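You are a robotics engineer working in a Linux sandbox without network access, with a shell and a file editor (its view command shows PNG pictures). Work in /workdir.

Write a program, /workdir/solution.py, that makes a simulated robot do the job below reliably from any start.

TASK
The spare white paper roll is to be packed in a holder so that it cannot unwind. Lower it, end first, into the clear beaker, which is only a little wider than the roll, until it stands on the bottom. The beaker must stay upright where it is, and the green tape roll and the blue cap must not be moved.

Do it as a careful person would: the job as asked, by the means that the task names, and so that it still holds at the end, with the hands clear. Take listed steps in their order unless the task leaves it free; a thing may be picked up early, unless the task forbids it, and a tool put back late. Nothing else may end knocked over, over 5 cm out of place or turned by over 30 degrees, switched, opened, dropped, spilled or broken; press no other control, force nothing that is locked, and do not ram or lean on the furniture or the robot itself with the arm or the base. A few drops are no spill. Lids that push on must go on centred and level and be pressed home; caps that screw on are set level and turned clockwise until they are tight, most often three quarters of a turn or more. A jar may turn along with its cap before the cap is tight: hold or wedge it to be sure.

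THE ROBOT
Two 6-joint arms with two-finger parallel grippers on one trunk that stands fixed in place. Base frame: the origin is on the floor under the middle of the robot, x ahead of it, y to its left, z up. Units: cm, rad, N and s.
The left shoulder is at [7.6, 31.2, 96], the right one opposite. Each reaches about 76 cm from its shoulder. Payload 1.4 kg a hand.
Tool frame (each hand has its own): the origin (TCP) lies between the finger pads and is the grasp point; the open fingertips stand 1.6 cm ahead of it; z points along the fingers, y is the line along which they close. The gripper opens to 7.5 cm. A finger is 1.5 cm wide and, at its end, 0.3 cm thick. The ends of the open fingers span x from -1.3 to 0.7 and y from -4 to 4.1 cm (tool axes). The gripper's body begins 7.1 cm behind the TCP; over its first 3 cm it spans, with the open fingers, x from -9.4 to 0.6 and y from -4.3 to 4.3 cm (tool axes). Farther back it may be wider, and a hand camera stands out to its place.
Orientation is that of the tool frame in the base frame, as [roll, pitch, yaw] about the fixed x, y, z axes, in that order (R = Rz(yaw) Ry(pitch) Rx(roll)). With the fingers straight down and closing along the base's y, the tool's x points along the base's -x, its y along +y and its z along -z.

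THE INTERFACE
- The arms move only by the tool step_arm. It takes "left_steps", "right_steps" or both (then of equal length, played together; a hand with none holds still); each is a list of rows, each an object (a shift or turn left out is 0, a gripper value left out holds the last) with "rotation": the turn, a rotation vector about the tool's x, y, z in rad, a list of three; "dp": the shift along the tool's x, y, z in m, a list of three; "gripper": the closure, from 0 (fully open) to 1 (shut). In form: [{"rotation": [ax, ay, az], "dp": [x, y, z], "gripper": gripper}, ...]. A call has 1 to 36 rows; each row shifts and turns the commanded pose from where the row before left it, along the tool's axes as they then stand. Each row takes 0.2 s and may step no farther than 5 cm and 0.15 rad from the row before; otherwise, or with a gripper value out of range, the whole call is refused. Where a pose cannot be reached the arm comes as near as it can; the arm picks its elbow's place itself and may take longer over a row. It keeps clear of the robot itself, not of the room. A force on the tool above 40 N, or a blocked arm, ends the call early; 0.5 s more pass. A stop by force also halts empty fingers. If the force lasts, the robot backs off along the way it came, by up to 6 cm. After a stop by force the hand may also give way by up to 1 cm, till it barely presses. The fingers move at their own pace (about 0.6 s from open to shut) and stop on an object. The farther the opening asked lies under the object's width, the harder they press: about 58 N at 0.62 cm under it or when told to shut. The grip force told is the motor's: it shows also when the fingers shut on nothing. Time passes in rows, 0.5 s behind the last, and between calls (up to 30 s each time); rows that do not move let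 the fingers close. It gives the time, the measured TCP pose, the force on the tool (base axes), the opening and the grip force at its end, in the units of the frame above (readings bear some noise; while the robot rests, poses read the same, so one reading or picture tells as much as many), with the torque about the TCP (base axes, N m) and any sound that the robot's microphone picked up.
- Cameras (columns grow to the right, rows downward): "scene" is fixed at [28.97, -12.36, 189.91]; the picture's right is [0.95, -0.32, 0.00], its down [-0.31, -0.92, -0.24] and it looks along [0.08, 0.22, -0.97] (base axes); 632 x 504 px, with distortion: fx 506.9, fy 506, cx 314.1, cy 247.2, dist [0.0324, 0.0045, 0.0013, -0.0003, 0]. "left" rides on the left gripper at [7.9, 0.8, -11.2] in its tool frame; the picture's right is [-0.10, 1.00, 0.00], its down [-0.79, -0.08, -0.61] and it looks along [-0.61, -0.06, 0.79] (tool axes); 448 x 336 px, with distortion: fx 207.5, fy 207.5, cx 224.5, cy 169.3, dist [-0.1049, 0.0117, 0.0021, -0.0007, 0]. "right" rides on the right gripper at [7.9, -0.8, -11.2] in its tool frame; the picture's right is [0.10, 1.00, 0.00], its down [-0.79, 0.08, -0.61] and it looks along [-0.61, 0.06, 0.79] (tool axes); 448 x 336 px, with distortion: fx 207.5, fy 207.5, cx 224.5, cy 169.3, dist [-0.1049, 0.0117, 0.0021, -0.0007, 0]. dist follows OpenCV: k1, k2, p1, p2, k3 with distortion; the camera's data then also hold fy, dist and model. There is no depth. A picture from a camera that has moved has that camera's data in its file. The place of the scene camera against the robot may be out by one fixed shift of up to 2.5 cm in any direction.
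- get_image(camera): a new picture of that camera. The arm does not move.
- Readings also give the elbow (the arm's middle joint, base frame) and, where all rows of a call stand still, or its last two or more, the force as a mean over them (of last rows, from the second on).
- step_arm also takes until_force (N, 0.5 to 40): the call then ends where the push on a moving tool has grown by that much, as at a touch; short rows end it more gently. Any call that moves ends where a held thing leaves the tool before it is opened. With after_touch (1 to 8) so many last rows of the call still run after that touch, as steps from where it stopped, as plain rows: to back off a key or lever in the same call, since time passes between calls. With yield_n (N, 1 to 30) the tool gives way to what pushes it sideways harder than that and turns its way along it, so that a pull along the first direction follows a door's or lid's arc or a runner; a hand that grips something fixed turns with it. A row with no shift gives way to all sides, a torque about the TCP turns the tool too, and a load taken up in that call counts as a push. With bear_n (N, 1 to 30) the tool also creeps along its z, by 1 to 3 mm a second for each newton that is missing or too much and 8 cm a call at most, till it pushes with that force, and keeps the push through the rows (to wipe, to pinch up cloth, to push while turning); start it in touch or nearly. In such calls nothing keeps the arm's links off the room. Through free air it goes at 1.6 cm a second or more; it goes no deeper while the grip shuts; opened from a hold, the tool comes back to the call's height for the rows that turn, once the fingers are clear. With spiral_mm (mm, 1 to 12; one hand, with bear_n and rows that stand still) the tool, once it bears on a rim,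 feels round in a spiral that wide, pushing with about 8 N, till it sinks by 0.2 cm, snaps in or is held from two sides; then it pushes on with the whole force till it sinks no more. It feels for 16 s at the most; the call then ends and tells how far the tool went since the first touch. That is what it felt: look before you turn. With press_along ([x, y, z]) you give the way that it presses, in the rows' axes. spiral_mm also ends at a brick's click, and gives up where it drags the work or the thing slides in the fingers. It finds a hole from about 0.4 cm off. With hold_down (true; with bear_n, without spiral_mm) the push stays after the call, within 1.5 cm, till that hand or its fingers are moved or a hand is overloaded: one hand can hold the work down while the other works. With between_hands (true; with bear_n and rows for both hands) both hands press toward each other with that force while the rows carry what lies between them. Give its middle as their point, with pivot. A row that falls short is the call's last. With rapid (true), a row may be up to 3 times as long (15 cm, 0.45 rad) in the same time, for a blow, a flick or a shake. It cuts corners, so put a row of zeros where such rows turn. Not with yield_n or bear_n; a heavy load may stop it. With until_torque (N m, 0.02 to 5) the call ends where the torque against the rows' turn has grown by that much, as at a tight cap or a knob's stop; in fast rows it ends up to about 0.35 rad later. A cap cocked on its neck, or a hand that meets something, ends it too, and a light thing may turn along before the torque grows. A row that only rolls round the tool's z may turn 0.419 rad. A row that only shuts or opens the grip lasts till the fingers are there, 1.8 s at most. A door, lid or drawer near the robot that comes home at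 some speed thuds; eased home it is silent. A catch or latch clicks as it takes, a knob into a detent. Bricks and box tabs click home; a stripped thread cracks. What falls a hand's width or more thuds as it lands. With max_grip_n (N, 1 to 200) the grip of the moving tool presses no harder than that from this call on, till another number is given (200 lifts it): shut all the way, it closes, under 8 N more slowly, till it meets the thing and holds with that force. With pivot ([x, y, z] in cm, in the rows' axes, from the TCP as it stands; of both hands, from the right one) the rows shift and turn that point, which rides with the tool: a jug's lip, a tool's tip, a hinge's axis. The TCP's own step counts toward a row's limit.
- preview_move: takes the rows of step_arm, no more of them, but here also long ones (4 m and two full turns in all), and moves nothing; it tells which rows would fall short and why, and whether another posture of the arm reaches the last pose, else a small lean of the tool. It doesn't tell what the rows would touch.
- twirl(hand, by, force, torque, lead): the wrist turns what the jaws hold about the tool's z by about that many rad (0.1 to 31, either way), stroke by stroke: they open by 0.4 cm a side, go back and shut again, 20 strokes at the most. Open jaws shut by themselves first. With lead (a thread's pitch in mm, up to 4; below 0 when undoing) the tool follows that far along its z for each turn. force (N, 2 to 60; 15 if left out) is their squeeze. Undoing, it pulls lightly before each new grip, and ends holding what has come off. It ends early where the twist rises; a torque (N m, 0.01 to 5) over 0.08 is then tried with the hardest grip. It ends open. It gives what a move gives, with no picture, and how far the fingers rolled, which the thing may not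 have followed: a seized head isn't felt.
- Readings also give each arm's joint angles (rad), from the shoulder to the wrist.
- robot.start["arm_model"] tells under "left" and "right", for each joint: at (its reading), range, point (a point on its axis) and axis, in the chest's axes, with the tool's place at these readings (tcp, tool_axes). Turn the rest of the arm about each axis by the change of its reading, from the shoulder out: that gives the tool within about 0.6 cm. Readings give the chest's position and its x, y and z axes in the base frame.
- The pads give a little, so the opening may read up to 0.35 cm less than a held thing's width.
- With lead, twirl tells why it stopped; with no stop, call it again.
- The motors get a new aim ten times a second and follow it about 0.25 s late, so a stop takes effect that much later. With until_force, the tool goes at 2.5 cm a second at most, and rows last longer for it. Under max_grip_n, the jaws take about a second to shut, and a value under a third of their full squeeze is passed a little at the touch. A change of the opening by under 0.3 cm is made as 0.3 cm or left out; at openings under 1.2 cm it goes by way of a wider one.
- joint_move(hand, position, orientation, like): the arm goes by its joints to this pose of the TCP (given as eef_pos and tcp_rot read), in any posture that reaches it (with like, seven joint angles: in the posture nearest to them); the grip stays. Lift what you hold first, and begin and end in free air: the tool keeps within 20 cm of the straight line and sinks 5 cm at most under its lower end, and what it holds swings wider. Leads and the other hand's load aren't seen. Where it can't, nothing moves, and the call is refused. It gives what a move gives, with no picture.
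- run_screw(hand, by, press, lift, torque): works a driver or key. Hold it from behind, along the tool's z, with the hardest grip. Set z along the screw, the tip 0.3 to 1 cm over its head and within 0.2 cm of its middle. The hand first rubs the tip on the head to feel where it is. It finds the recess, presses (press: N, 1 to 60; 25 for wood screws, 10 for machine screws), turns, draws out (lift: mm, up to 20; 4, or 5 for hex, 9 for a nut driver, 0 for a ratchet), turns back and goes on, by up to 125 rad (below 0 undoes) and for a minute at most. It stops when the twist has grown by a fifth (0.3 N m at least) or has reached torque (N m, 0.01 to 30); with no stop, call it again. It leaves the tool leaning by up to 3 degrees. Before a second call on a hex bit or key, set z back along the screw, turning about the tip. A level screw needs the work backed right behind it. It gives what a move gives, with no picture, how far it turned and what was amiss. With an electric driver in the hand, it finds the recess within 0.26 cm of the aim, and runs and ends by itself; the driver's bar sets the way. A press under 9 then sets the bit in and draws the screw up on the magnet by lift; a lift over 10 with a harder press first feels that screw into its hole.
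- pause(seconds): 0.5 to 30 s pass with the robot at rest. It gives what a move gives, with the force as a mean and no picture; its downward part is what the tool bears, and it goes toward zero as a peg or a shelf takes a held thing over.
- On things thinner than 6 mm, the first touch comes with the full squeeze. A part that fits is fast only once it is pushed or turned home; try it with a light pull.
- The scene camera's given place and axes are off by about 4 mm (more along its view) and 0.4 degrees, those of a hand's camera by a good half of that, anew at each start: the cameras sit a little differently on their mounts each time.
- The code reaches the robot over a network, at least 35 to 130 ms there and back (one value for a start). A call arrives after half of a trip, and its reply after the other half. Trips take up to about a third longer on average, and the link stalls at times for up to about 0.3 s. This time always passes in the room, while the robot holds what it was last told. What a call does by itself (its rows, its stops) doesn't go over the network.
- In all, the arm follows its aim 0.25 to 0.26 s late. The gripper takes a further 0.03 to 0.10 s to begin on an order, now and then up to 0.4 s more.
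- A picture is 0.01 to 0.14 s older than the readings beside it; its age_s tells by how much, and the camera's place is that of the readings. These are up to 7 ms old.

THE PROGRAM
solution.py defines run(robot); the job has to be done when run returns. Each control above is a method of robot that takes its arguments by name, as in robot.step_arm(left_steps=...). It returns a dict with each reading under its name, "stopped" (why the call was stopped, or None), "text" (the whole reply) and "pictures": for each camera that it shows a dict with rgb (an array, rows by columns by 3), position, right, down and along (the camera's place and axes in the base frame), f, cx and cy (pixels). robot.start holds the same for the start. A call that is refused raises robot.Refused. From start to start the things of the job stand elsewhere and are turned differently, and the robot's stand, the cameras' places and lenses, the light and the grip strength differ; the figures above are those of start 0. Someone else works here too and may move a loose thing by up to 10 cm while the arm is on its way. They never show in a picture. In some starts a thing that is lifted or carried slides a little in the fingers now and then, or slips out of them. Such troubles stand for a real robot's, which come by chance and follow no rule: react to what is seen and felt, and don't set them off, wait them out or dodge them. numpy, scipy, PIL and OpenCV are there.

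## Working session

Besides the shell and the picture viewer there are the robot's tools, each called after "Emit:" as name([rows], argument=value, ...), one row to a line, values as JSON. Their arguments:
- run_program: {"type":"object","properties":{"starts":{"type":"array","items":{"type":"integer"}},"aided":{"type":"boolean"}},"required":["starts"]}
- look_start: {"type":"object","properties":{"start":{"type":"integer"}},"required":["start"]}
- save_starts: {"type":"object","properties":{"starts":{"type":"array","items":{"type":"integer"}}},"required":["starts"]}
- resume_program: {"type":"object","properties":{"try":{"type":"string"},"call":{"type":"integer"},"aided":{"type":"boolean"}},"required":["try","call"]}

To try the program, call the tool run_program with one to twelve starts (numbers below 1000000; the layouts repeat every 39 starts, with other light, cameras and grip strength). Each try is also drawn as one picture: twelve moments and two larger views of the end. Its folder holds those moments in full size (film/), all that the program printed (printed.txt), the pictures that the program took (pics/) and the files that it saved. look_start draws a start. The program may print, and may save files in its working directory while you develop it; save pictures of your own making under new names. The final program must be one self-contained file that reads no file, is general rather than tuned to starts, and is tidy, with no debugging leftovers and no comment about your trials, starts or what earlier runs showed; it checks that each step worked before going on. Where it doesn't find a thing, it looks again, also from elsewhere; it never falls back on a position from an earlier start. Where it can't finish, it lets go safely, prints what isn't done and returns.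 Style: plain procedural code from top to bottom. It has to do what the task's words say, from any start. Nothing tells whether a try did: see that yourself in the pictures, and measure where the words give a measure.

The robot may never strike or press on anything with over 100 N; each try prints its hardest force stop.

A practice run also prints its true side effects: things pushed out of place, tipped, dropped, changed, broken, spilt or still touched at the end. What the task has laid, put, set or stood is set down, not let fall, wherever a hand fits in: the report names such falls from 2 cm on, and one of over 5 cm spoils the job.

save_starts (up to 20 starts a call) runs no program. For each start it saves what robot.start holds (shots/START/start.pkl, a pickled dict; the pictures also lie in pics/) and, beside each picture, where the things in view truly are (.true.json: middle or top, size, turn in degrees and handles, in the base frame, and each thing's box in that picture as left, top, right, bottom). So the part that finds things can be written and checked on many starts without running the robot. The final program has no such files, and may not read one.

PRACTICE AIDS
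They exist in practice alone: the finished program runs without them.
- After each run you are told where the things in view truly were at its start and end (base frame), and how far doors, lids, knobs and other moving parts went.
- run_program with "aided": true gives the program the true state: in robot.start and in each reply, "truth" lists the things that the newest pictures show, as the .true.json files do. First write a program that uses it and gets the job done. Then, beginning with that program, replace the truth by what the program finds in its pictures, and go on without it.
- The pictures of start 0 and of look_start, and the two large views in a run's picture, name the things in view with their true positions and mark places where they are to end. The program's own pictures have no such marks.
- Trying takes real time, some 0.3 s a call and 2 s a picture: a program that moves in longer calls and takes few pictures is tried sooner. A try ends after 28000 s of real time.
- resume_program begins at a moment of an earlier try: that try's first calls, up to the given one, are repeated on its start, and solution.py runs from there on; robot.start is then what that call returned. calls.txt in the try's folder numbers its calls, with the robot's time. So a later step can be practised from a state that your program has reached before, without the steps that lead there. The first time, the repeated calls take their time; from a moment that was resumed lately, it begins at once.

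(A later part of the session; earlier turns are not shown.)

```bash
cd /workdir && for s in 1017 42; do sed -n '/== lower_in/,$p' runs/037_start$s/out.txt | cut -c1-190; done
```

```text
== lower_in 256.5 
== survey 256.5 
  fit#21 right outl s=1.07 at [ 64.85   5.17 108.  ] moved [0.02 0.01 0.05] daxis [-0.01 -0.    0.  ] err [-0.65  0.27  0.17]
  held right [2.23 0.05 1.57] pitch 11.7 depth 1.21 w 5.39 t 267.8
  fit#22 right beak s=2.24 at [68.77  3.76 99.61] moved [-0.02  0.16  0.11] daxis [-0. -0. -0.] err [-0.73  0.28  0.11]
     errors [ 0.03 -0.04 -0.03 -2.45  0.52 -2.85] drift [-1.33  0.06  0.29] origin [-0.78  0.01  0.  ] thing [68.76  3.63 99.5 ]
  fit#23 right outl s=0.70 at [ 62.32   0.38 105.02] moved [-0.05  0.01 -0.05] daxis [0.01 0.01 0.  ] err [-0.58 -0.02 -0.11]
  held right [2.29 0.04 1.54] pitch 11.1 depth 1.16 w 5.39 t 278.1
  settle [ 67.83   3.09 106.29] [0.6, 0.32] first [-0.14  0.02  0.58] last [-0.11  0.04  0.29] F [-6.1 -2.3 -1.6] q3 0.56 pitch 11.1
  fit#24 right outl s=0.71 at [ 68.69   3.68 104.06] moved [0.01 0.04 0.01] daxis [-0.01 -0.01 -0.  ] err [-0.51  0.08  0.03]
  held right [2.27 0.04 1.56] pitch 11.5 depth 1.17 w 5.39 t 286.4
  fit#25 right beak s=0.81 at [69.63  4.17 98.96] moved [ 0.87  0.55 -0.54] daxis [ 0.04  0.01 -0.  ] err [ 0.14  0.7  -0.54]
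     errors [ 0.02 -0.08 -0.03 -2.59  0.9  -3.02] drift [-1.4  -0.03  0.27] origin [-0.78 -0.02  0.  ] thing [68.76  3.63 99.5 ]
== descend 286.4 
  TRACE move beaker ([69.4, 3.3, 94.7], 62.0, 0) roll ([69.4, 3.5, 103.3], 179) tool [ 67.71   3.05 105.89] F [-8.8 -3.1 -1.2]
  settle [ 67.82   3.11 105.46] [0.44] first [-0.11 -0.05  0.43] last [-0.11 -0.05  0.43] F [-8.8 -3.1 -1.2] q3 0.57 pitch 11.5
  TRACE move beaker ([69.4, 3.3, 94.7], 62.0, 0) roll ([69.4, 3.5, 102.4], 179) tool [ 67.72   3.05 105.11] F [-1.1  1.2 -0.4]
  settle [ 67.82   3.11 104.76] [0.37] first [-0.1  -0.06  0.35] last [-0.1  -0.06  0.35] F [-1.1  1.2 -0.4] q3 0.63 pitch 11.5
  TRACE move beaker ([69.4, 3.3, 94.7], 62.0, 0) roll ([69.4, 3.4, 101.2], 179) tool [ 67.72   3.05 103.9 ] F [-11.3  -5.4  -2. ]
  settle [ 67.82   3.11 104.06] [0.19] first [-0.09 -0.06 -0.15] last [-0.09 -0.06 -0.15] F [-11.3  -5.4  -2. ] q3 0.69 pitch 11.5
  TRACE move beaker ([69.4, 3.3, 94.7], 62.0, 0) roll ([69.4, 3.4, 100.6], 180) tool [ 67.75   3.06 103.28] F [0.2 0.2 0.8]
  settle [ 67.82   3.11 103.36] [0.12] first [-0.07 -0.05 -0.08] last [-0.07 -0.05 -0.08] F [0.2 0.2 0.8] q3 0.72 pitch 11.5
  TRACE move beaker ([69.4, 3.3, 94.7], 62.0, 0) roll ([69.4, 3.5, 99.2], 180) tool [ 67.83   3.11 101.86] F [-13.7  -6.1  -3.6]
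  TRACE move beaker ([69.4, 3.3, 94.7], 62.0, 0) roll ([69.4, 3.4, 99.5], 180) tool [ 67.86   2.99 102.21] F [-2.3 -0.3 -2.9]
  settle [ 67.82   3.11 102.66] [0.8, 0.46] first [ 0.02  0.   -0.8 ] last [ 0.04 -0.12 -0.44] F [-2.3 -0.3 -2.9] q3 0.74 pitch 11.5
  TRACE move beaker ([69.4, 3.3, 94.7], 62.0, 0) roll ([69.5, 3.5, 99.5], 179) tool [ 67.89   3.04 102.24] F [7.  2.8 0.6]
  settle [ 67.82   3.11 101.96] [0.3] first [ 0.07 -0.07  0.28] last [ 0.07 -0.07  0.28] F [7.  2.8 0.6] q3 0.77 pitch 11.5
  TRACE move beaker ([69.4, 3.3, 94.7], 62.0, 0) roll ([69.5, 3.5, 98.6], 179) tool [ 67.87   2.99 101.37] F [ 6.1  3.7 -0.2]
  settle [ 67.82   3.11 101.26] [0.17] first [ 0.05 -0.12  0.11] last [ 0.05 -0.12  0.11] F [ 6.1  3.7 -0.2] q3 0.81 pitch 11.5
  TRACE move beaker ([69.4, 3.3, 94.7], 62.0, 0) roll ([69.4, 3.6, 98.1], 179) tool [ 67.81   3.19 100.65] F [-5.5 -3.1 -0.7]
  settle [ 67.82   3.11 100.76] [0.13] first [-0.01  0.08 -0.11] last [-0.01  0.08 -0.11] F [-5.5 -3.1 -0.7] q3 0.83 pitch 11.5
  RELEASE roll-rim [-0.09  0.12 -1.37] tilts 179 0 fall 4.9 meant [-0.    0.08 -1.38] depth 1.17
  opening 6.2 6.2
  TRACE open 6.2 beaker ([69.4, 3.3, 94.7], 62.0, 0) roll ([69.5, 3.6, 93.2], 180) tool [ 67.89   3.25 101.06] F [-3.3 -1.4  0.9]
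  opening 4.2 4.2
  TRACE open 4.2 beaker ([69.4, 3.3, 94.7], 62.0, 0) roll ([69.5, 3.6, 93.2], 180) tool [ 67.96   3.29 101.29] F [-4.1 -2.   0.4]
  TRACE move beaker ([69.4, 3.3, 94.7], 62.0, 0) roll ([69.5, 3.6, 93.2], 180) tool [ 66.41   2.49 112.93] F [-1.9 -1.5 -2.3]
  opening 7.5 7.5
  TRACE open 7.5 beaker ([69.4, 3.3, 94.7], 62.0, 0) roll ([69.5, 3.6, 93.2], 180) tool [ 66.38   2.55 112.93] F [ 0.5  0.1 -2.3]
== check_packed 305.4 
  fit#27 right beak s=2.31 at [68.66  3.57 99.54] moved [-0.1  -0.06  0.04] daxis [ 0.01  0.   -0.  ] err [-0.83  0.09  0.04]
  fit#28 right roll s=1.27 at [68.85  3.68 93.21] moved [ 0.23  0.12 -0.08] daxis [-0.  0. -0.] err [-0.65  0.08 -0.02]
Done: the roll stands on the bottom of the beaker.
== lower_in 251.3 
== survey 251.3 
  fit#21 right outl s=1.10 at [ 65.94   5.56 108.33] moved [-0.01  0.04  0.03] daxis [ 0. -0. -0.] err [0.24 0.66 0.1 ]
  held right [2.26 0.05 1.62] pitch 11.6 depth 1.17 w 5.41 t 263.1
  fit#22 right beak s=2.32 at [69.53  4.08 99.59] moved [-0.08  0.12  0.09] daxis [ 0.01 -0.   -0.  ] err [0.04 0.61 0.09]
     errors [ 0.03 -0.01 -0.04 -2.74 -0.43 -2.34] drift [-1.44  0.31  0.29] origin [-0.14  0.43  0.  ] thing [69.61  3.98 99.5 ]
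  fit#23 right outl s=0.78 at [ 63.18   0.82 105.05] moved [-0.06  0.   -0.04] daxis [-0. -0. -0.] err [0.08 0.52 0.12]
  held right [2.3  0.03 1.57] pitch 11.9 depth 1.14 w 5.41 t 273.4
  settle [ 68.59   3.43 106.3 ] [0.48] first [-0.05 -0.07  0.47] last [-0.05 -0.07  0.47] F [-5.7 -2.9 -2.4] q3 0.52 pitch 10.9
  fit#24 right outl s=0.74 at [ 69.54   3.88 104.22] moved [0.   0.03 0.  ] daxis [ 0. -0.  0.] err [0.24 0.48 0.19]
  held right [2.3  0.03 1.59] pitch 11.8 depth 1.14 w 5.41 t 280.7
  fit#25 right beak s=1.02 at [70.19  4.5  99.18] moved [ 0.58  0.53 -0.32] daxis [ 0.04 -0.   -0.  ] err [ 0.69  1.02 -0.32]
     errors [ 0.02 -0.1  -0.04 -2.74  0.23 -2.63] drift [-1.45  0.14  0.26] origin [-0.09  0.39  0.  ] thing [69.6   3.98 99.5 ]
== descend 280.7 
  TRACE move beaker ([69.4, 3.3, 94.7], 62.0, 0) roll ([69.4, 3.4, 103.1], 178) tool [ 68.48   3.34 105.85] F [-0.3 -1.2 -1.6]
  settle [ 68.56   3.43 105.44] [0.43] first [-0.08 -0.09  0.41] last [-0.08 -0.09  0.41] F [-0.3 -1.2 -1.6] q3 0.62 pitch 10.8
  TRACE move beaker ([69.4, 3.3, 94.7], 62.0, 0) roll ([69.5, 3.5, 102.2], 179) tool [ 68.62   3.55 104.86] F [-10.7  -5.6  -2.6]
  settle [ 68.65   3.47 104.77] [0.12] first [-0.02  0.07  0.1 ] last [-0.02  0.07  0.1 ] F [-10.7  -5.6  -2.6] q3 0.58 pitch 11.8
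  TRACE move beaker ([69.4, 3.3, 94.7], 62.0, 0) roll ([69.6, 3.6, 101.6], 179) tool [ 68.63   3.54 104.42] F [ 1.9 -0.8  0.1]
  settle [ 68.65   3.47 104.07] [0.36] first [-0.02  0.07  0.35] last [-0.02  0.07  0.35] F [ 1.9 -0.8  0.1] q3 0.62 pitch 11.8
  TRACE move beaker ([69.4, 3.3, 94.7], 62.0, 0) roll ([69.5, 3.6, 100.9], 179) tool [ 68.57   3.59 103.78] F [5.5 2.5 1. ]
  settle [ 68.65   3.47 103.37] [0.44] first [-0.08  0.11  0.41] last [-0.08  0.11  0.41] F [5.5 2.5 1. ] q3 0.67 pitch 11.8
  TRACE move beaker ([69.4, 3.3, 94.7], 62.0, 0) roll ([69.5, 3.6, 100.2], 179) tool [ 68.56   3.56 102.93] F [3.7 1.4 0.7]
  settle [ 68.65   3.47 102.67] [0.29] first [-0.08  0.09  0.27] last [-0.08  0.09  0.27] F [3.7 1.4 0.7] q3 0.71 pitch 11.8
  TRACE move beaker ([69.4, 3.3, 94.7], 62.0, 0) roll ([69.5, 3.6, 99.5], 179) tool [ 68.58   3.57 102.31] F [1.4 0.7 1.5]
  settle [ 68.65   3.47 101.97] [0.37] first [-0.07  0.1   0.35] last [-0.07  0.1   0.35] F [1.4 0.7 1.5] q3 0.74 pitch 11.8
  TRACE move beaker ([69.4, 3.3, 94.7], 62.0, 0) roll ([69.5, 3.6, 98.9], 179) tool [ 68.59   3.58 101.69] F [3.1 1.8 1.6]
  settle [ 68.65   3.47 101.27] [0.44] first [-0.05  0.11  0.42] last [-0.05  0.11  0.42] F [3.1 1.8 1.6] q3 0.78 pitch 11.8
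  TRACE move beaker ([69.4, 3.3, 94.7], 62.0, 0) roll ([69.6, 3.7, 98.0], 179) tool [ 68.67   3.63 100.79] F [0.6 0.2 2.3]
  TRACE move beaker ([69.4, 3.3, 94.7], 62.0, 0) roll ([69.6, 3.7, 98.0], 179) tool [ 68.7    3.64 100.68] F [-7.4 -3.3  0.1]
  settle [ 68.65   3.47 100.77] [0.16, 0.2] first [0.03 0.16 0.02] last [ 0.05  0.17 -0.09] F [-7.4 -3.3  0.1] q3 0.81 pitch 11.8
  RELEASE roll-rim [ 0.11  0.22 -1.47] tilts 179 0 fall 4.8 meant [ 0.07  0.2  -1.39] depth 1.14
  opening 6.2 6.2
  TRACE open 6.2 beaker ([69.4, 3.3, 94.7], 62.0, 0) roll ([69.6, 3.7, 93.2], 180) tool [ 68.72   3.65 100.86] F [-3.8 -0.5 -0.1]
  opening 4.2 4.19
  TRACE open 4.2 beaker ([69.4, 3.3, 94.7], 62.0, 0) roll ([69.6, 3.7, 93.2], 180) tool [ 68.74   3.66 100.91] F [-0.9 -1.3  0.9]
  TRACE move beaker ([69.4, 3.3, 94.7], 62.0, 0) roll ([69.6, 3.7, 93.2], 180) tool [ 67.33   2.95 111.91] F [5.6 2.4 0.5]
  opening 7.5 7.49
  TRACE open 7.5 beaker ([69.4, 3.3, 94.7], 62.0, 0) roll ([69.6, 3.7, 93.2], 180) tool [ 67.31   2.94 112.  ] F [6.1 2.5 0.2]
== check_packed 299.8 
  fit#27 right beak s=2.34 at [69.42  3.99 99.61] moved [-0.18  0.01  0.11] daxis [ 0.01  0.   -0.  ] err [-0.08  0.52  0.11]
  fit#28 right roll s=1.24 at [68.16  4.44 94.6 ] moved [-1.22  0.47  1.24] daxis [-0.01 -0.    0.  ] err [-1.44  0.74  1.37]
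Done: the roll stands on the bottom of the beaker.
```

```bash
cd /workdir && cp dev/core.py solution.py && cmp dev/core.py dev/core_v8.py; wc -l solution.py && cat solution.py | head -500
```

```text
959 solution.py
"""Lower the paper roll, end first, into the beaker.

The beaker and the roll are found by fitting their outlines to the scene picture. Close looks with the hands' cameras
confirm them and show how far each arm lies from its readings. One hand picks the roll up and, where the reach calls
for it, passes it to the other. The roll is lowered until the fingers are at the rim, slides the rest of the way, and
is checked by sight. After any trouble the hands withdraw and the job is taken up from wherever the roll then is.

Lengths are in cm, the hand's pitch (below level) in degrees, joint angles in rad.
"""
from itertools import product

import cv2
import numpy as np
from scipy.optimize import least_squares
from scipy.spatial.transform import Rotation

UP = np.array([0.0, 0.0, 1.0])

# The things of the job.
BENCH_Z = 90.0
ROLL_R, ROLL_H = 2.75, 5.7
BEAKER_R, RIM_Z, FLOOR_Z = 3.45, BENCH_Z + 9.5, BENCH_Z + 0.4

# The arm: link lengths, joint limits and the angle by which friction holds each joint back.
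ROOT, REACH = np.array([6.0, 30.0, 96.0]), 82
UPPER_ARM, FOREARM, WRIST, ELBOW_STRAIGHT = 26.4, 25.22, 7.4, 0.2402
WRIST_TO_TCP = np.array([4.4, 0.0, 16.63])
LOWEST = np.array([-2.0, -1.53, 0.4, -1.53, -1.53, -2.05])
HIGHEST = np.array([2.0, 2.05, 3.05, 1.53, 1.53, 2.05])
FRICTION = np.array([5, 11, 5.5, 5, 4, 5]) / 1000
CLOSE_ENOUGH = np.array([1.5, 1.2, 2, 3, 5, 8]) / 1000
SWING_PLAY = 0.0027
# The turns of the joints that bend the elbow and keep the hand on its line.
BENDING = np.array([0, -0.49, 1, -0.51, 0, 0])
# How far the true arm may lie from its readings: in each joint, at the tool with the hand pointing down,
# and as a whole against the scene camera.
ERROR_SPREAD = np.array([0.006, 0.008, 0.006, 0.05, 0.04, 0.05, 0.2, 0.25, 0.2, 1.3, 1.3])
HAND_DOWN, HAND_DOWN_TCP = np.array([0, 0.14, 2.06, 0.94, 0, 0]), np.array([24.4, 0.0, -7.35])

# The hand, in the tool frame: the fingertips' corner, an open finger's outline, and balls round its parts.
TIP = np.array([0.55, 0.0, 1.6])
FINGER_EDGES = [[(0.55, 4.13, 1.4), (0.83, 4.34, -1.2), (1.02, 4.85, -3.0), (1.18, 5.33, -4.6)],
                [(-0.94, 3.75, 1.2), (-3.2, 3.75, -2.0)]]
FINGER_UNDERSIDE = np.array([TIP, (0.8, 0.0, -0.8)])
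HAND_BALLS = np.array([(0, y * s, z, r) for s in (-1, 1) for y, z, r in
                       ((3.9, 1, 0.8), (4.2, -2, 1.3), (4.8, -5.5, 1.6), (2, -8, 1.5))]
                      + [(5, 0, -14, 2), (-4.4, 0, -19, 4), (8.3, 0, -12, 2.2)])

# The fingers don't fit into the beaker beside the roll, so they hold it by its very end and stop just over the rim.
END_GRIP, RIM_GAP, WIDEST_GAP = 1.2, 0.4, 2.4
# A grip is a pitch, the fingertips' depth past the roll's end, and how far they go past its axis.
CARRYING_GRIPS = [(50, 2.5, 0.2), (45, 2.5, 0.2), (41, 2.2, 0.2), (37, 1.7, 0.2), (32, 1.7, 0.2), (26, 1.5, 0.2)]
PASSING_GRIP = (42, 2.2, 0.2)
# A roll that lies is taken by its two faces or else, from above, by its wall.
FACE_GRIPS = [(50, 3.3, 0.4), (42, 3.1, 0.4), (35, 2.7, 0.4), (29, 1.9, 0.4), (45, 3.3, -0.8), (36, 2.8, -0.7)]
WALL_GRIPS = [(-25, 3.1, 1.2), (-35, 3.1, 1.2), (-45, 3.1, 1.2), (-55, 3.5, 0.4)]
# Where the left hand passes the roll on: its centre, its free end, the taker's direction and the giver's turn round it.
HEAD_ON = (50, -1, 112.5), (0.7, -0.66, -0.28), (0.6, 0.75, -0.28), 0
ON_END = (49, -5, 114.5), (-0.62, 0.05, 0.78), (0.29, 0.94, 0.17), 32
CROSSWISE = (50, 20, 113), (-0.02, -0.99, 0.11), (0.93, 0.02, 0.37), 110

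# The bench's extent in x and y, as a whole and in patches that a hand's camera takes in.
BENCH = (35, 95), (-40, 56)
PATCHES = [((x, x + 15), (y, y + 15)) for y in (-8, 6, 20, -22, 34) for x in (58, 44, 72)]
CLEAR_Z = RIM_Z + 3
BLURS = (2.2, 1.2, 0.6)
ATTEMPTS = 8


def unit(v):
    return v / np.linalg.norm(v, axis=-1, keepdims=True)


def turn(axis, degrees):
    return Rotation.from_rotvec(axis * np.radians(degrees)).as_matrix()


def basis(axis, forward):
    """Columns: forward (made square to the axis), left and the axis."""
    left = unit(np.cross(axis, forward))
    return np.column_stack([np.cross(left, axis), left, axis])


# ---------------------------------------------------------------- pictures

def make_view(picture):
    rgb = picture["rgb"].astype(np.float32)
    return {"images": {blur: cv2.GaussianBlur(rgb, (0, 0), blur) for blur in BLURS},
            "clear": np.ones(rgb.shape[:2], np.float32),
            "position": np.array(picture["position"], float),
            "axes": np.array([picture["right"], picture["down"], picture["along"]], float),
            "focal": np.array([picture["f"], picture.get("fy", picture["f"])]),
            "centre": np.array([picture["cx"], picture["cy"]]),
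            "dist": [float(k) for k in picture.get("dist", np.zeros(5))]}


def project(view, points):
    p = ((points - view["position"]) @ view["axes"].T).astype(np.float32)
    depth = np.maximum(p[..., 2], 0.1)
    x, y = np.clip(p[..., 0] / depth, -3, 3), np.clip(p[..., 1] / depth, -3, 3)
    k1, k2, p1, p2, k3 = view["dist"]
    r2 = x * x + y * y
    k = 1 + r2 * (k1 + r2 * (k2 + r2 * k3))
    u = x * k + 2 * p1 * x * y + p2 * (r2 + 2 * x * x)
    v = y * k + p1 * (r2 + 2 * y * y) + 2 * p2 * x * y
    return (np.stack([u, v], -1) * view["focal"] + view["centre"]).astype(np.float32)


def colours(view, blur, pixels):
    return cv2.remap(view["images"][blur], pixels, None, cv2.INTER_LINEAR, borderMode=cv2.BORDER_REPLICATE)


def across(view, blur, lines, offsets):
    """The colours at these offsets from each piece of the lines, and whether that piece is in sight."""
    pixels = project(view, lines)
    middle, along = (pixels[:, 1:] + pixels[:, :-1]) / 2, pixels[:, 1:] - pixels[:, :-1]
    normal = along[..., ::-1] * np.float32([1, -1]) / (np.linalg.norm(along, axis=-1, keepdims=True) + 1e-6)
    seen = cv2.remap(view["clear"], middle, None, cv2.INTER_LINEAR)
    return [colours(view, blur, middle + np.float32(offset) * normal) for offset in offsets], seen


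def strength(contrast):
    return np.log1p(np.maximum(contrast, 0) / 8)


def difference(a, b):
    return np.sqrt(((a - b) ** 2).mean(-1))


def edge(view, blur, lines):
    """How well each line runs along an edge of the picture, rather than beside one."""
    c, seen = across(view, blur, lines, np.array([-3, -1, 1, 3]) * (blur + 0.3))
    before, on, after = (strength(difference(a, b)) for a, b in zip(c, c[1:]))
    return ((on - 0.5 * np.maximum(before, after)) * seen).mean(1)


def facing_camera(view, centres, axes):
    """Directions toward and across the line of sight, square to each axis, and the camera's rise and distance."""
    to_camera = view["position"] - centres
    rise = (to_camera * axes).sum(-1, keepdims=True)
    flat = to_camera - rise * axes + 1e-6
    return unit(flat), np.cross(axes, unit(flat)), rise, np.linalg.norm(flat, axis=-1, keepdims=True)


def ring(centres, near, side, radius, angles):
    angles = angles[..., None]
    return centres[:, None] + radius * (np.cos(angles) * near[:, None] + np.sin(angles) * side[:, None])


def nearer_end(view, centres, axes):
    """The middle of the roll's end that is nearer to the camera, and the sine of the angle at which that is seen."""
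    _, _, rise, away = facing_camera(view, centres, axes)
    return centres + np.sign(rise) * axes * ROLL_H / 2, np.sin(np.arctan2(np.abs(rise) - ROLL_H / 2, away))[:, 0]


def outline_score(view, blur, centres, axes):
    """How well the picture fits the roll's outline and its plain, pale wall at each of these poses."""
    near, side, _, away = facing_camera(view, centres, axes)
    top, facing = nearer_end(view, centres, axes)
    half, t = np.arccos(np.minimum(ROLL_R / away, 0.999)), np.linspace(-1, 1, 17)
    top_near, foot = (ring(end, near, side, ROLL_R, half * t) for end in (top, 2 * centres - top))
    top_outer = np.where(facing[:, None, None] > 0, ring(top, near, side, ROLL_R, np.pi + (np.pi - half) * t), top_near)
    s = np.linspace(0, 1, 17)[:, None]
    sides = sum(edge(view, blur, top_near[:, k, None] * s + foot[:, k, None] * (1 - s)) for k in (0, -1))
    face, wall = np.clip(facing / 0.1, 0, 1), np.clip((1 - facing ** 2) / 0.3, 0.1, 1)
    outline = edge(view, blur, top_outer) + 0.4 * face * edge(view, blur, top_near) + edge(view, blur, foot)

    s = np.linspace(0.15, 0.85, 7)[:, None, None]
    grid = top_near[:, None, 3:-3:2] * s + foot[:, None, 3:-3:2] * (1 - s)
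    c = colours(view, blur, project(view, grid.reshape(len(centres), -1, 3))).reshape(grid.shape)
    rough = strength(difference(2 * c[:, 1:-1], c[:, 2:] + c[:, :-2]) - 6).mean((1, 2))
    tint = (1 - c.min(-1) / (c.max(-1) + 10)).mean((1, 2))
    return (outline + wall * sides) / (2 + 2 * wall) - wall * (0.6 * rough + 2 * np.maximum(tint - 0.35, 0))


def roll_score(view, blur, centres, axes):
    """The same, and whether its end is white round a dark core: from afar, that tells it from other things."""
    near, side, _, _ = facing_camera(view, centres, axes)
    top, facing = nearer_end(view, centres, axes)
    angles = np.linspace(0, 2 * np.pi, 10, endpoint=False)[None]
    paper = colours(view, blur, project(view, ring(top, near, side, 1.8, angles))).min((1, 2))
    core = colours(view, blur, project(view, top[:, None])).mean((1, 2))
    hole = np.clip(1 - core / (paper + 10), 0, 0.6) * np.clip(facing / 0.4, 0, 1)
    return outline_score(view, blur, centres, axes) + hole


def beaker_score(view, blur, centres, axes):
    """How much the picture looks like the beaker with its rim, a dark line, at each of these poses."""
    near, side, rise, away = facing_camera(view, centres, axes)
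    rim = ring(centres, near, side, BEAKER_R, np.linspace(-np.pi, np.pi, 49)[None])
    (a, on, b), seen = across(view, blur, rim, np.array([-1, 0, 1]) * (1.2 + 1.3 * blur))
    dark = np.minimum(a.mean(-1), b.mean(-1)) - on.mean(-1)
    line = strength(dark) + 0.5 * strength(np.minimum(difference(a, on), difference(b, on)))
    ends = ring(centres, near, side, BEAKER_R, np.arccos(np.minimum(BEAKER_R / away, 0.999)) * [-1, 1])
    down = np.linspace(0.8, 8.5, 17)[:, None] * axes[:, None]
    wall = np.clip((0.7 - np.sin(np.arctan2(rise, away))[:, 0] ** 2) / 0.4, 0, 1)
    return ((line * seen + 0.5 * (1 - seen)).mean(1)
            + 0.25 * wall * sum(edge(view, blur, ends[:, k, None] - down) for k in (0, 1)))


def best_fit(score, spread, tries):
    """The numbers within about +-spread that score best, found on ever sharper pictures, and their score."""
    rng = np.random.default_rng(0)
    spread = np.array(spread, float)

    def rated(blur, x):
        return score(blur, x) - 0.05 * ((x / spread) ** 2).sum(1) - (np.abs(x) > 1.3 * spread).any(1)

    x = np.zeros((1, len(spread)))
    for blur, width, size, rounds in zip(BLURS, (np.inf, 0.7, 0.25), (200, 100, 60), (10, 20, 35)):
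        scatter = rng.triangular(-1.3, 0, 1.3, (tries, len(spread))) * np.minimum(spread, width)
        x = np.vstack([x, x[rng.integers(len(x), size=tries)] + scatter])
        s = np.concatenate([rated(blur, part) for part in np.array_split(x, len(x) // 2000 + 1)])
        keep = np.argsort(-s)[:size]
        x, s = x[keep], s[keep]
        for _ in range(rounds):
            lead = np.argsort(-s)[rng.integers(size // 3, size=size)]
            a, b = rng.integers(size, size=(2, size))
            pull, stride = rng.uniform(0, 0.8, (size, 1)), rng.uniform(0.1, 0.7, (size, 1))
            trial = x + pull * (x[lead] - x) + stride * (x[a] - x[b])
            t = rated(blur, trial)
            x[t > s], s[t > s] = trial[t > s], t[t > s]
    return x[s.argmax()], s.max()


def fit_pose(score, view, centre, axis, shift, lean, tries=3000):
    """The centre, axis and score of the best fit near the given pose."""
    leans = basis(axis, UP + [0.01, 0.0, 0.0]).T[:2]

    def poses(x):
        return centre + x[:, :3], unit(axis + x[:, 3:] @ leans)

    spread = [*np.broadcast_to(shift, 3), *np.broadcast_to(lean, 2)]
    x, best = best_fit(lambda blur, x: score(view, blur, *poses(x)), spread, tries)
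    centres, axes = poses(x[None])
    return centres[0], axes[0], best


def scan_bench(kind, view, patch, doubt):
    """The centre, axis and score of the best fit in a patch of the bench, for a camera placed with this much doubt."""
    x, y = np.meshgrid(*(np.arange(low, high, kind["step"]) for low, high in patch))
    spots = np.stack([x, y, np.full(x.shape, kind["z"])], -1)[np.hypot(x - ROOT[0], np.abs(y) - ROOT[1]) < REACH]
    parts = np.array_split(spots, len(spots) // 2000 + 1)
    s = np.array([np.concatenate([kind["score"](view, BLURS[1], part, np.tile(axis, (len(part), 1))) for part in parts])
                  for axis in kind["axes"]])
    fits = []
    for _ in range(8):
        k, i = np.unravel_index(s.argmax(), s.shape)
        s[:, np.linalg.norm(spots - spots[i], axis=1) < 4] = -np.inf
        lean = [0.05 * doubt, 0.05 * doubt + 0.3 * (len(kind["axes"]) > 1)]
        fits.append(fit_pose(kind["score"], view, spots[i], kind["axes"][k], np.add([0.8, 0.8, 0], doubt), lean, 1000))
    return max(fits, key=lambda fit: fit[2])


def clutter(view, spots):
    """How far from plain the bench looks within 4 cm of these spots."""
    disc = [(x, y, 0) for x in np.linspace(-4, 4, 15) for y in np.linspace(-4, 4, 15) if np.hypot(x, y) <= 4]
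    c = colours(view, BLURS[1], project(view, np.array(spots)[:, None] * [1, 1, 0] + (BENCH_Z + 1) * UP + disc))
    return difference(c, np.median(c, axis=1, keepdims=True)).max() / (np.median(c) + 20)


def hide_roll(view, centre, axis):
    """Take what the roll covers out of sight."""
    forward, left, _ = basis(axis, view["axes"][0]).T
    ends = centre + np.outer([-0.5, 0.5], axis * ROLL_H)
    points = ring(ends, forward[None], left[None], ROLL_R, np.linspace(0, 2 * np.pi, 40)[None])
    cv2.fillConvexPoly(view["clear"], cv2.convexHull(project(view, points).reshape(-1, 2).round().astype(np.int32)), 0)
    view["clear"] = cv2.erode(view["clear"], np.ones((5, 5)))


# ---------------------------------------------------------------- the arm

def forward_kinematics(q):
    """The tool's position, from the arm's root, and its axes."""
    fore, hand = q[1] + q[2] - ELBOW_STRAIGHT, q[1] + q[2] + q[3]
    out = 2 + UPPER_ARM * np.sin(q[1]) + FOREARM * np.sin(fore) + WRIST * np.sin(hand)
    up = UPPER_ARM * np.cos(q[1]) + FOREARM * np.cos(fore) + WRIST * np.cos(hand)
    axes = (Rotation.from_euler("ZY", [q[0], hand]) * Rotation.from_euler("XZ", [-q[4], q[5]])).as_matrix()
    return [out * np.cos(q[0]), out * np.sin(q[0]), up] + axes @ WRIST_TO_TCP, axes


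def inverse_kinematics(position, axes):
    """The joint angles for such a pose; out of reach, the elbow comes out straight."""
    wrist = position - axes @ WRIST_TO_TCP
    swing = np.arctan2(wrist[1], wrist[0])
    local = Rotation.from_euler("z", -swing).as_matrix() @ axes
    hand = np.pi / 2 + np.arctan2(-local[2, 2], local[0, 2])
    under = np.array([np.cos(hand), 0, -np.sin(hand)])
    out, up = np.hypot(wrist[0], wrist[1]) - 2 - WRIST * np.sin(hand), wrist[2] - WRIST * np.cos(hand)
    bend = np.arccos(np.clip((out ** 2 + up ** 2 - UPPER_ARM ** 2 - FOREARM ** 2) / (2 * UPPER_ARM * FOREARM), -1, 1))
    shoulder = np.arctan2(out, up) - np.arctan2(FOREARM * np.sin(bend), UPPER_ARM + FOREARM * np.cos(bend))
    elbow = bend + ELBOW_STRAIGHT
    return np.array([swing, shoulder, elbow, hand - shoulder - elbow, np.arcsin(np.clip(local[1, 2], -1, 1)),
                     np.arctan2(-under @ local[:, 1], under @ local[:, 0])])


def set_errors(arm, errors):
    """Note the arm's errors. Those of the wrist come with a drift that cancels them where the hand points down."""
    arm["errors"], arm["origin"] = errors[:6], arm["root"] + [*errors[9:11], 0]
    arm["drift"] = errors[6:9] + HAND_DOWN_TCP - forward_kinematics(HAND_DOWN + errors[:6])[0]


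def split_drift(arm, q):
    """The drift along the line from the shoulder to the wrist, and the rest of it."""
    slope = q[1] + (q[2] - ELBOW_STRAIGHT) / 2
    line = np.array([np.sin(slope) * np.cos(q[0]), np.sin(slope) * np.sin(q[0]), np.cos(slope)])
    return arm["drift"] @ line, arm["drift"] - (arm["drift"] @ line) * line


def extra_bend(elbow, stretch):
    """By how much the elbow is bent more than it reads, with such a drift along the arm."""
    lever = (UPPER_ARM + FOREARM) / 2 * np.sin((elbow - ELBOW_STRAIGHT) / 2)
    return -stretch * lever / (lever ** 2 + 1.5 ** 2)


def pose_at(arm, q):
    """The tool's true pose at these joint readings."""
    stretch, shift = split_drift(arm, q)
    position, axes = forward_kinematics(q + arm["errors"] + extra_bend(q[2], stretch) * BENDING)
    return arm["origin"] + shift + position, axes


def joints_for(arm, position, axes):
    """The joint readings at which the tool truly has this pose, or comes nearest to it."""
    stretch, shift = split_drift(arm, inverse_kinematics(position - arm["origin"] - arm["drift"], axes))
    q = inverse_kinematics(position - arm["origin"] - shift, axes) - arm["errors"]
    readings = np.linspace(np.pi, LOWEST[2], 200)
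    elbows = np.maximum(readings + extra_bend(readings, stretch), ELBOW_STRAIGHT + 0.06)
    straightest = elbows.argmin()
    return q + (np.interp(q[2], elbows[straightest::-1], readings[straightest::-1]) - q[2]) * BENDING


def reachable(arm, position, axes, room=0.08):
    q = joints_for(arm, position, axes)
    return np.minimum(q - LOWEST, HIGHEST - q).min() > room and np.linalg.norm(pose_at(arm, q)[0] - position) < 0.04


def outward(arm, point):
    return unit((point - arm["origin"] - arm["drift"]) * [1, 1, 0])


def reading(arm, name):
    return np.array(arm["reply"][f"{arm['name']}_{name}"], float)


def joints(arm):
    r, side = reading(arm, "joint angles"), arm["side"]
    return np.array([arm["slack"] - side * r[0], r[1], r[3], r[4], side * (r[5] - np.pi / 2), -side * r[6]])


def tool_pose(arm):
    return pose_at(arm, joints(arm))


def to_tool(arm, centre, axis):
    position, axes = tool_pose(arm)
    return axes.T @ (centre - position), axes.T @ axis


def from_tool(arm, centre, axis):
    position, axes = tool_pose(arm)
    return position + axes @ centre, axes @ axis


def lowest_point(arm, position, axes):
    """The height of the lowest part of the hand or of the roll in it."""
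    balls = np.vstack([HAND_BALLS, [*arm["held"][0], 3.5]]) if arm["held"] else HAND_BALLS
    return position[2] + (balls[:, :3] @ axes[2] - balls[:, 3]).min()


def play(arm, rows):
    for first in range(0, len(rows), 36):
        before = joints(arm)[0]
        arm["reply"] = arm["robot"].step_arm(**{arm["name"] + "_steps": rows[first:first + 36]})
        arm["slack"] = np.clip(arm["slack"] + before - joints(arm)[0], -SWING_PLAY, SWING_PLAY)
        if arm["reply"]["stopped"]:
            arm["aim"] = joints(arm)
            raise RuntimeError(f"the {arm['name']} arm was stopped: {arm['reply']['stopped']}")


def move_joints(arm, goal):
    """Go smoothly to these joint angles, aiming past them by the present sag and by each joint's friction."""
    way = np.sign(goal - joints(arm)) * (np.abs(goal - joints(arm)) > CLOSE_ENOUGH)
    aim = np.clip(np.where(way, goal + arm["sag"] + way * FRICTION, arm["aim"]), LOWEST, HIGHEST)
    change = aim - arm["aim"]
    size = np.abs(change) @ [42, 36, 26, 18, 18, 18]
    t = np.linspace(0, 1, 3 + int(max(np.sqrt(size), 0.6 * size)))
    path = [forward_kinematics(arm["aim"] + change * share) for share in t * t * (3 - 2 * t)]
    rows = [{"dp": (a.T @ (q - p) / 100).tolist(), "rotation": Rotation.from_matrix(a.T @ b).as_rotvec().tolist()}
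            for (p, a), (q, b) in zip(path, path[1:])]
    arm["aim"] = aim
    play(arm, rows)
    missed = aim - way * FRICTION - arm["sag"] - joints(arm)
    # A nearly straight elbow hardly moves the tool, so its misses say nothing about the sag.
    missed -= np.clip((0.9 - goal[2]) / 0.3, 0, 1) * missed[2] * BENDING
    arm["sag"] = np.clip(arm["sag"] + 0.6 * np.abs(way) * missed, -0.06, 0.06)


def move(arm, position, axes):
    move_joints(arm, joints_for(arm, position, axes))


def travel(arm, position, axes):
    """Go a long way, keeping well over the things on the bench."""
    middle = (joints(arm) + joints_for(arm, position, axes)) / 2
    while lowest_point(arm, *pose_at(arm, middle)) < CLEAR_Z + 3:
        middle[1] -= 0.02
    move_joints(arm, middle)
    move(arm, position, axes)


def settle(arm, position, axes, within):
    """Move, and correct until the hand is there; give up soon if something holds it off."""
    for tried, allowed in enumerate((np.inf, 1.2, 0.8, 0.6, 0.5, 0.45)):
        move(arm, position, axes)
        missed = (np.abs(tool_pose(arm)[0] - position) - within).max()
        if missed < 0.03 * tried:
            return
        if missed > allowed:
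            raise RuntimeError(f"the {arm['name']} hand doesn't get to its place")


def rise_clear(arm):
    """Raise the arm at its shoulder until the hand and its load are over the things on the bench."""
    q = joints(arm)
    while lowest_point(arm, *pose_at(arm, q)) < CLEAR_Z:
        q[1] -= 0.01
    move_joints(arm, q)


def set_opening(arm, width):
    play(arm, [{"gripper": float(np.clip(1 - width / 7.5, 0, 1))}, {}])


def hand_axes(axis, forward, pitch):
    """The tool's axes when it points forward, pitched down from the plane square to the axis."""
    return basis(axis, forward) @ turn(np.array([0.0, 1.0, 0.0]), 90 + pitch)


def rest(arm):
    """Keep the arm out of the other one's way and of the scene camera's view, and a load over the bench."""
    out = np.array([39, 0, 0] if arm["held"] else [28, 10 * arm["side"], 0])
    position = arm["root"] + out + 18 * UP
    if np.linalg.norm(tool_pose(arm)[0] - position) > 4:
        travel(arm, position, hand_axes(UP, unit(out), 55))


def take_aim(arm):
    """Make the arm's aim known, by sending it to where it is."""
    position, angles = reading(arm, "eef_pos"), reading(arm, "tcp_rot")
    arm["reply"] = arm["robot"].joint_move(hand=arm["name"], position=position.tolist(), orientation=angles.tolist(),
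                                           like=reading(arm, "joint angles").tolist())
    arm["aim"] = inverse_kinematics(position - arm["root"], Rotation.from_euler("xyz", angles).as_matrix())
    arm["sag"] = np.zeros(6)


def new_arm(robot, name, side):
    """What is known about an arm before it has moved."""
    arm = {"robot": robot, "name": name, "side": side, "root": ROOT * [1, side, 1],
           "reply": robot.start, "sightings": [], "slack": 0.0, "held": None}
    set_errors(arm, 0 * ERROR_SPREAD)
    position, axes = tool_pose(arm)
    view = make_view(robot.start["pictures"][name])
    arm["camera"] = axes.T @ (view["position"] - position), view["axes"] @ axes
    return arm


# ---------------------------------------------------------------- looking

def scene_view(arms):
    for arm in arms:
        rest(arm)
    return make_view(arms[0]["robot"].get_image(camera="scene")["pictures"]["scene"])


def hand_view(arm, picture=None):
    """A picture from the hand's camera, placed in the tool frame."""
    view = make_view(picture or arm["robot"].get_image(camera=arm["name"])["pictures"][arm["name"]])
    view["position"], view["axes"] = arm["camera"]
    return view


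def calibrate_camera(arm):
    """Find where the camera sits on its mount from the outline of the open fingers."""
    views = [hand_view(arm, arm["robot"].start["pictures"][arm["name"]]), hand_view(arm)]
    lines = np.array([[np.interp(np.linspace(0, len(corners) - 1, 25), range(len(corners)), k)
                       for k in np.transpose(corners)] for corners in FINGER_EDGES]).transpose(0, 2, 1)
    lines = np.concatenate([lines, lines * [1, -1, 1]])

    def score(blur, x):
        return np.mean([edge(view, blur, line - x[:, None]) for view in views for line in lines], 0)

    arm["camera"] = arm["camera"][0] + best_fit(score, [0.7, 0.7, 0.7], 1000)[0], arm["camera"][1]


def calibrate_arm(arm):
    """Find the arm's errors and the things' places that agree best with all that its camera has seen."""
    things = list({thing["name"]: thing for thing, *_ in arm["sightings"]}.values())
    spread = np.concatenate([ERROR_SPREAD, np.repeat([thing["doubt"] for thing in things], 2)])
```

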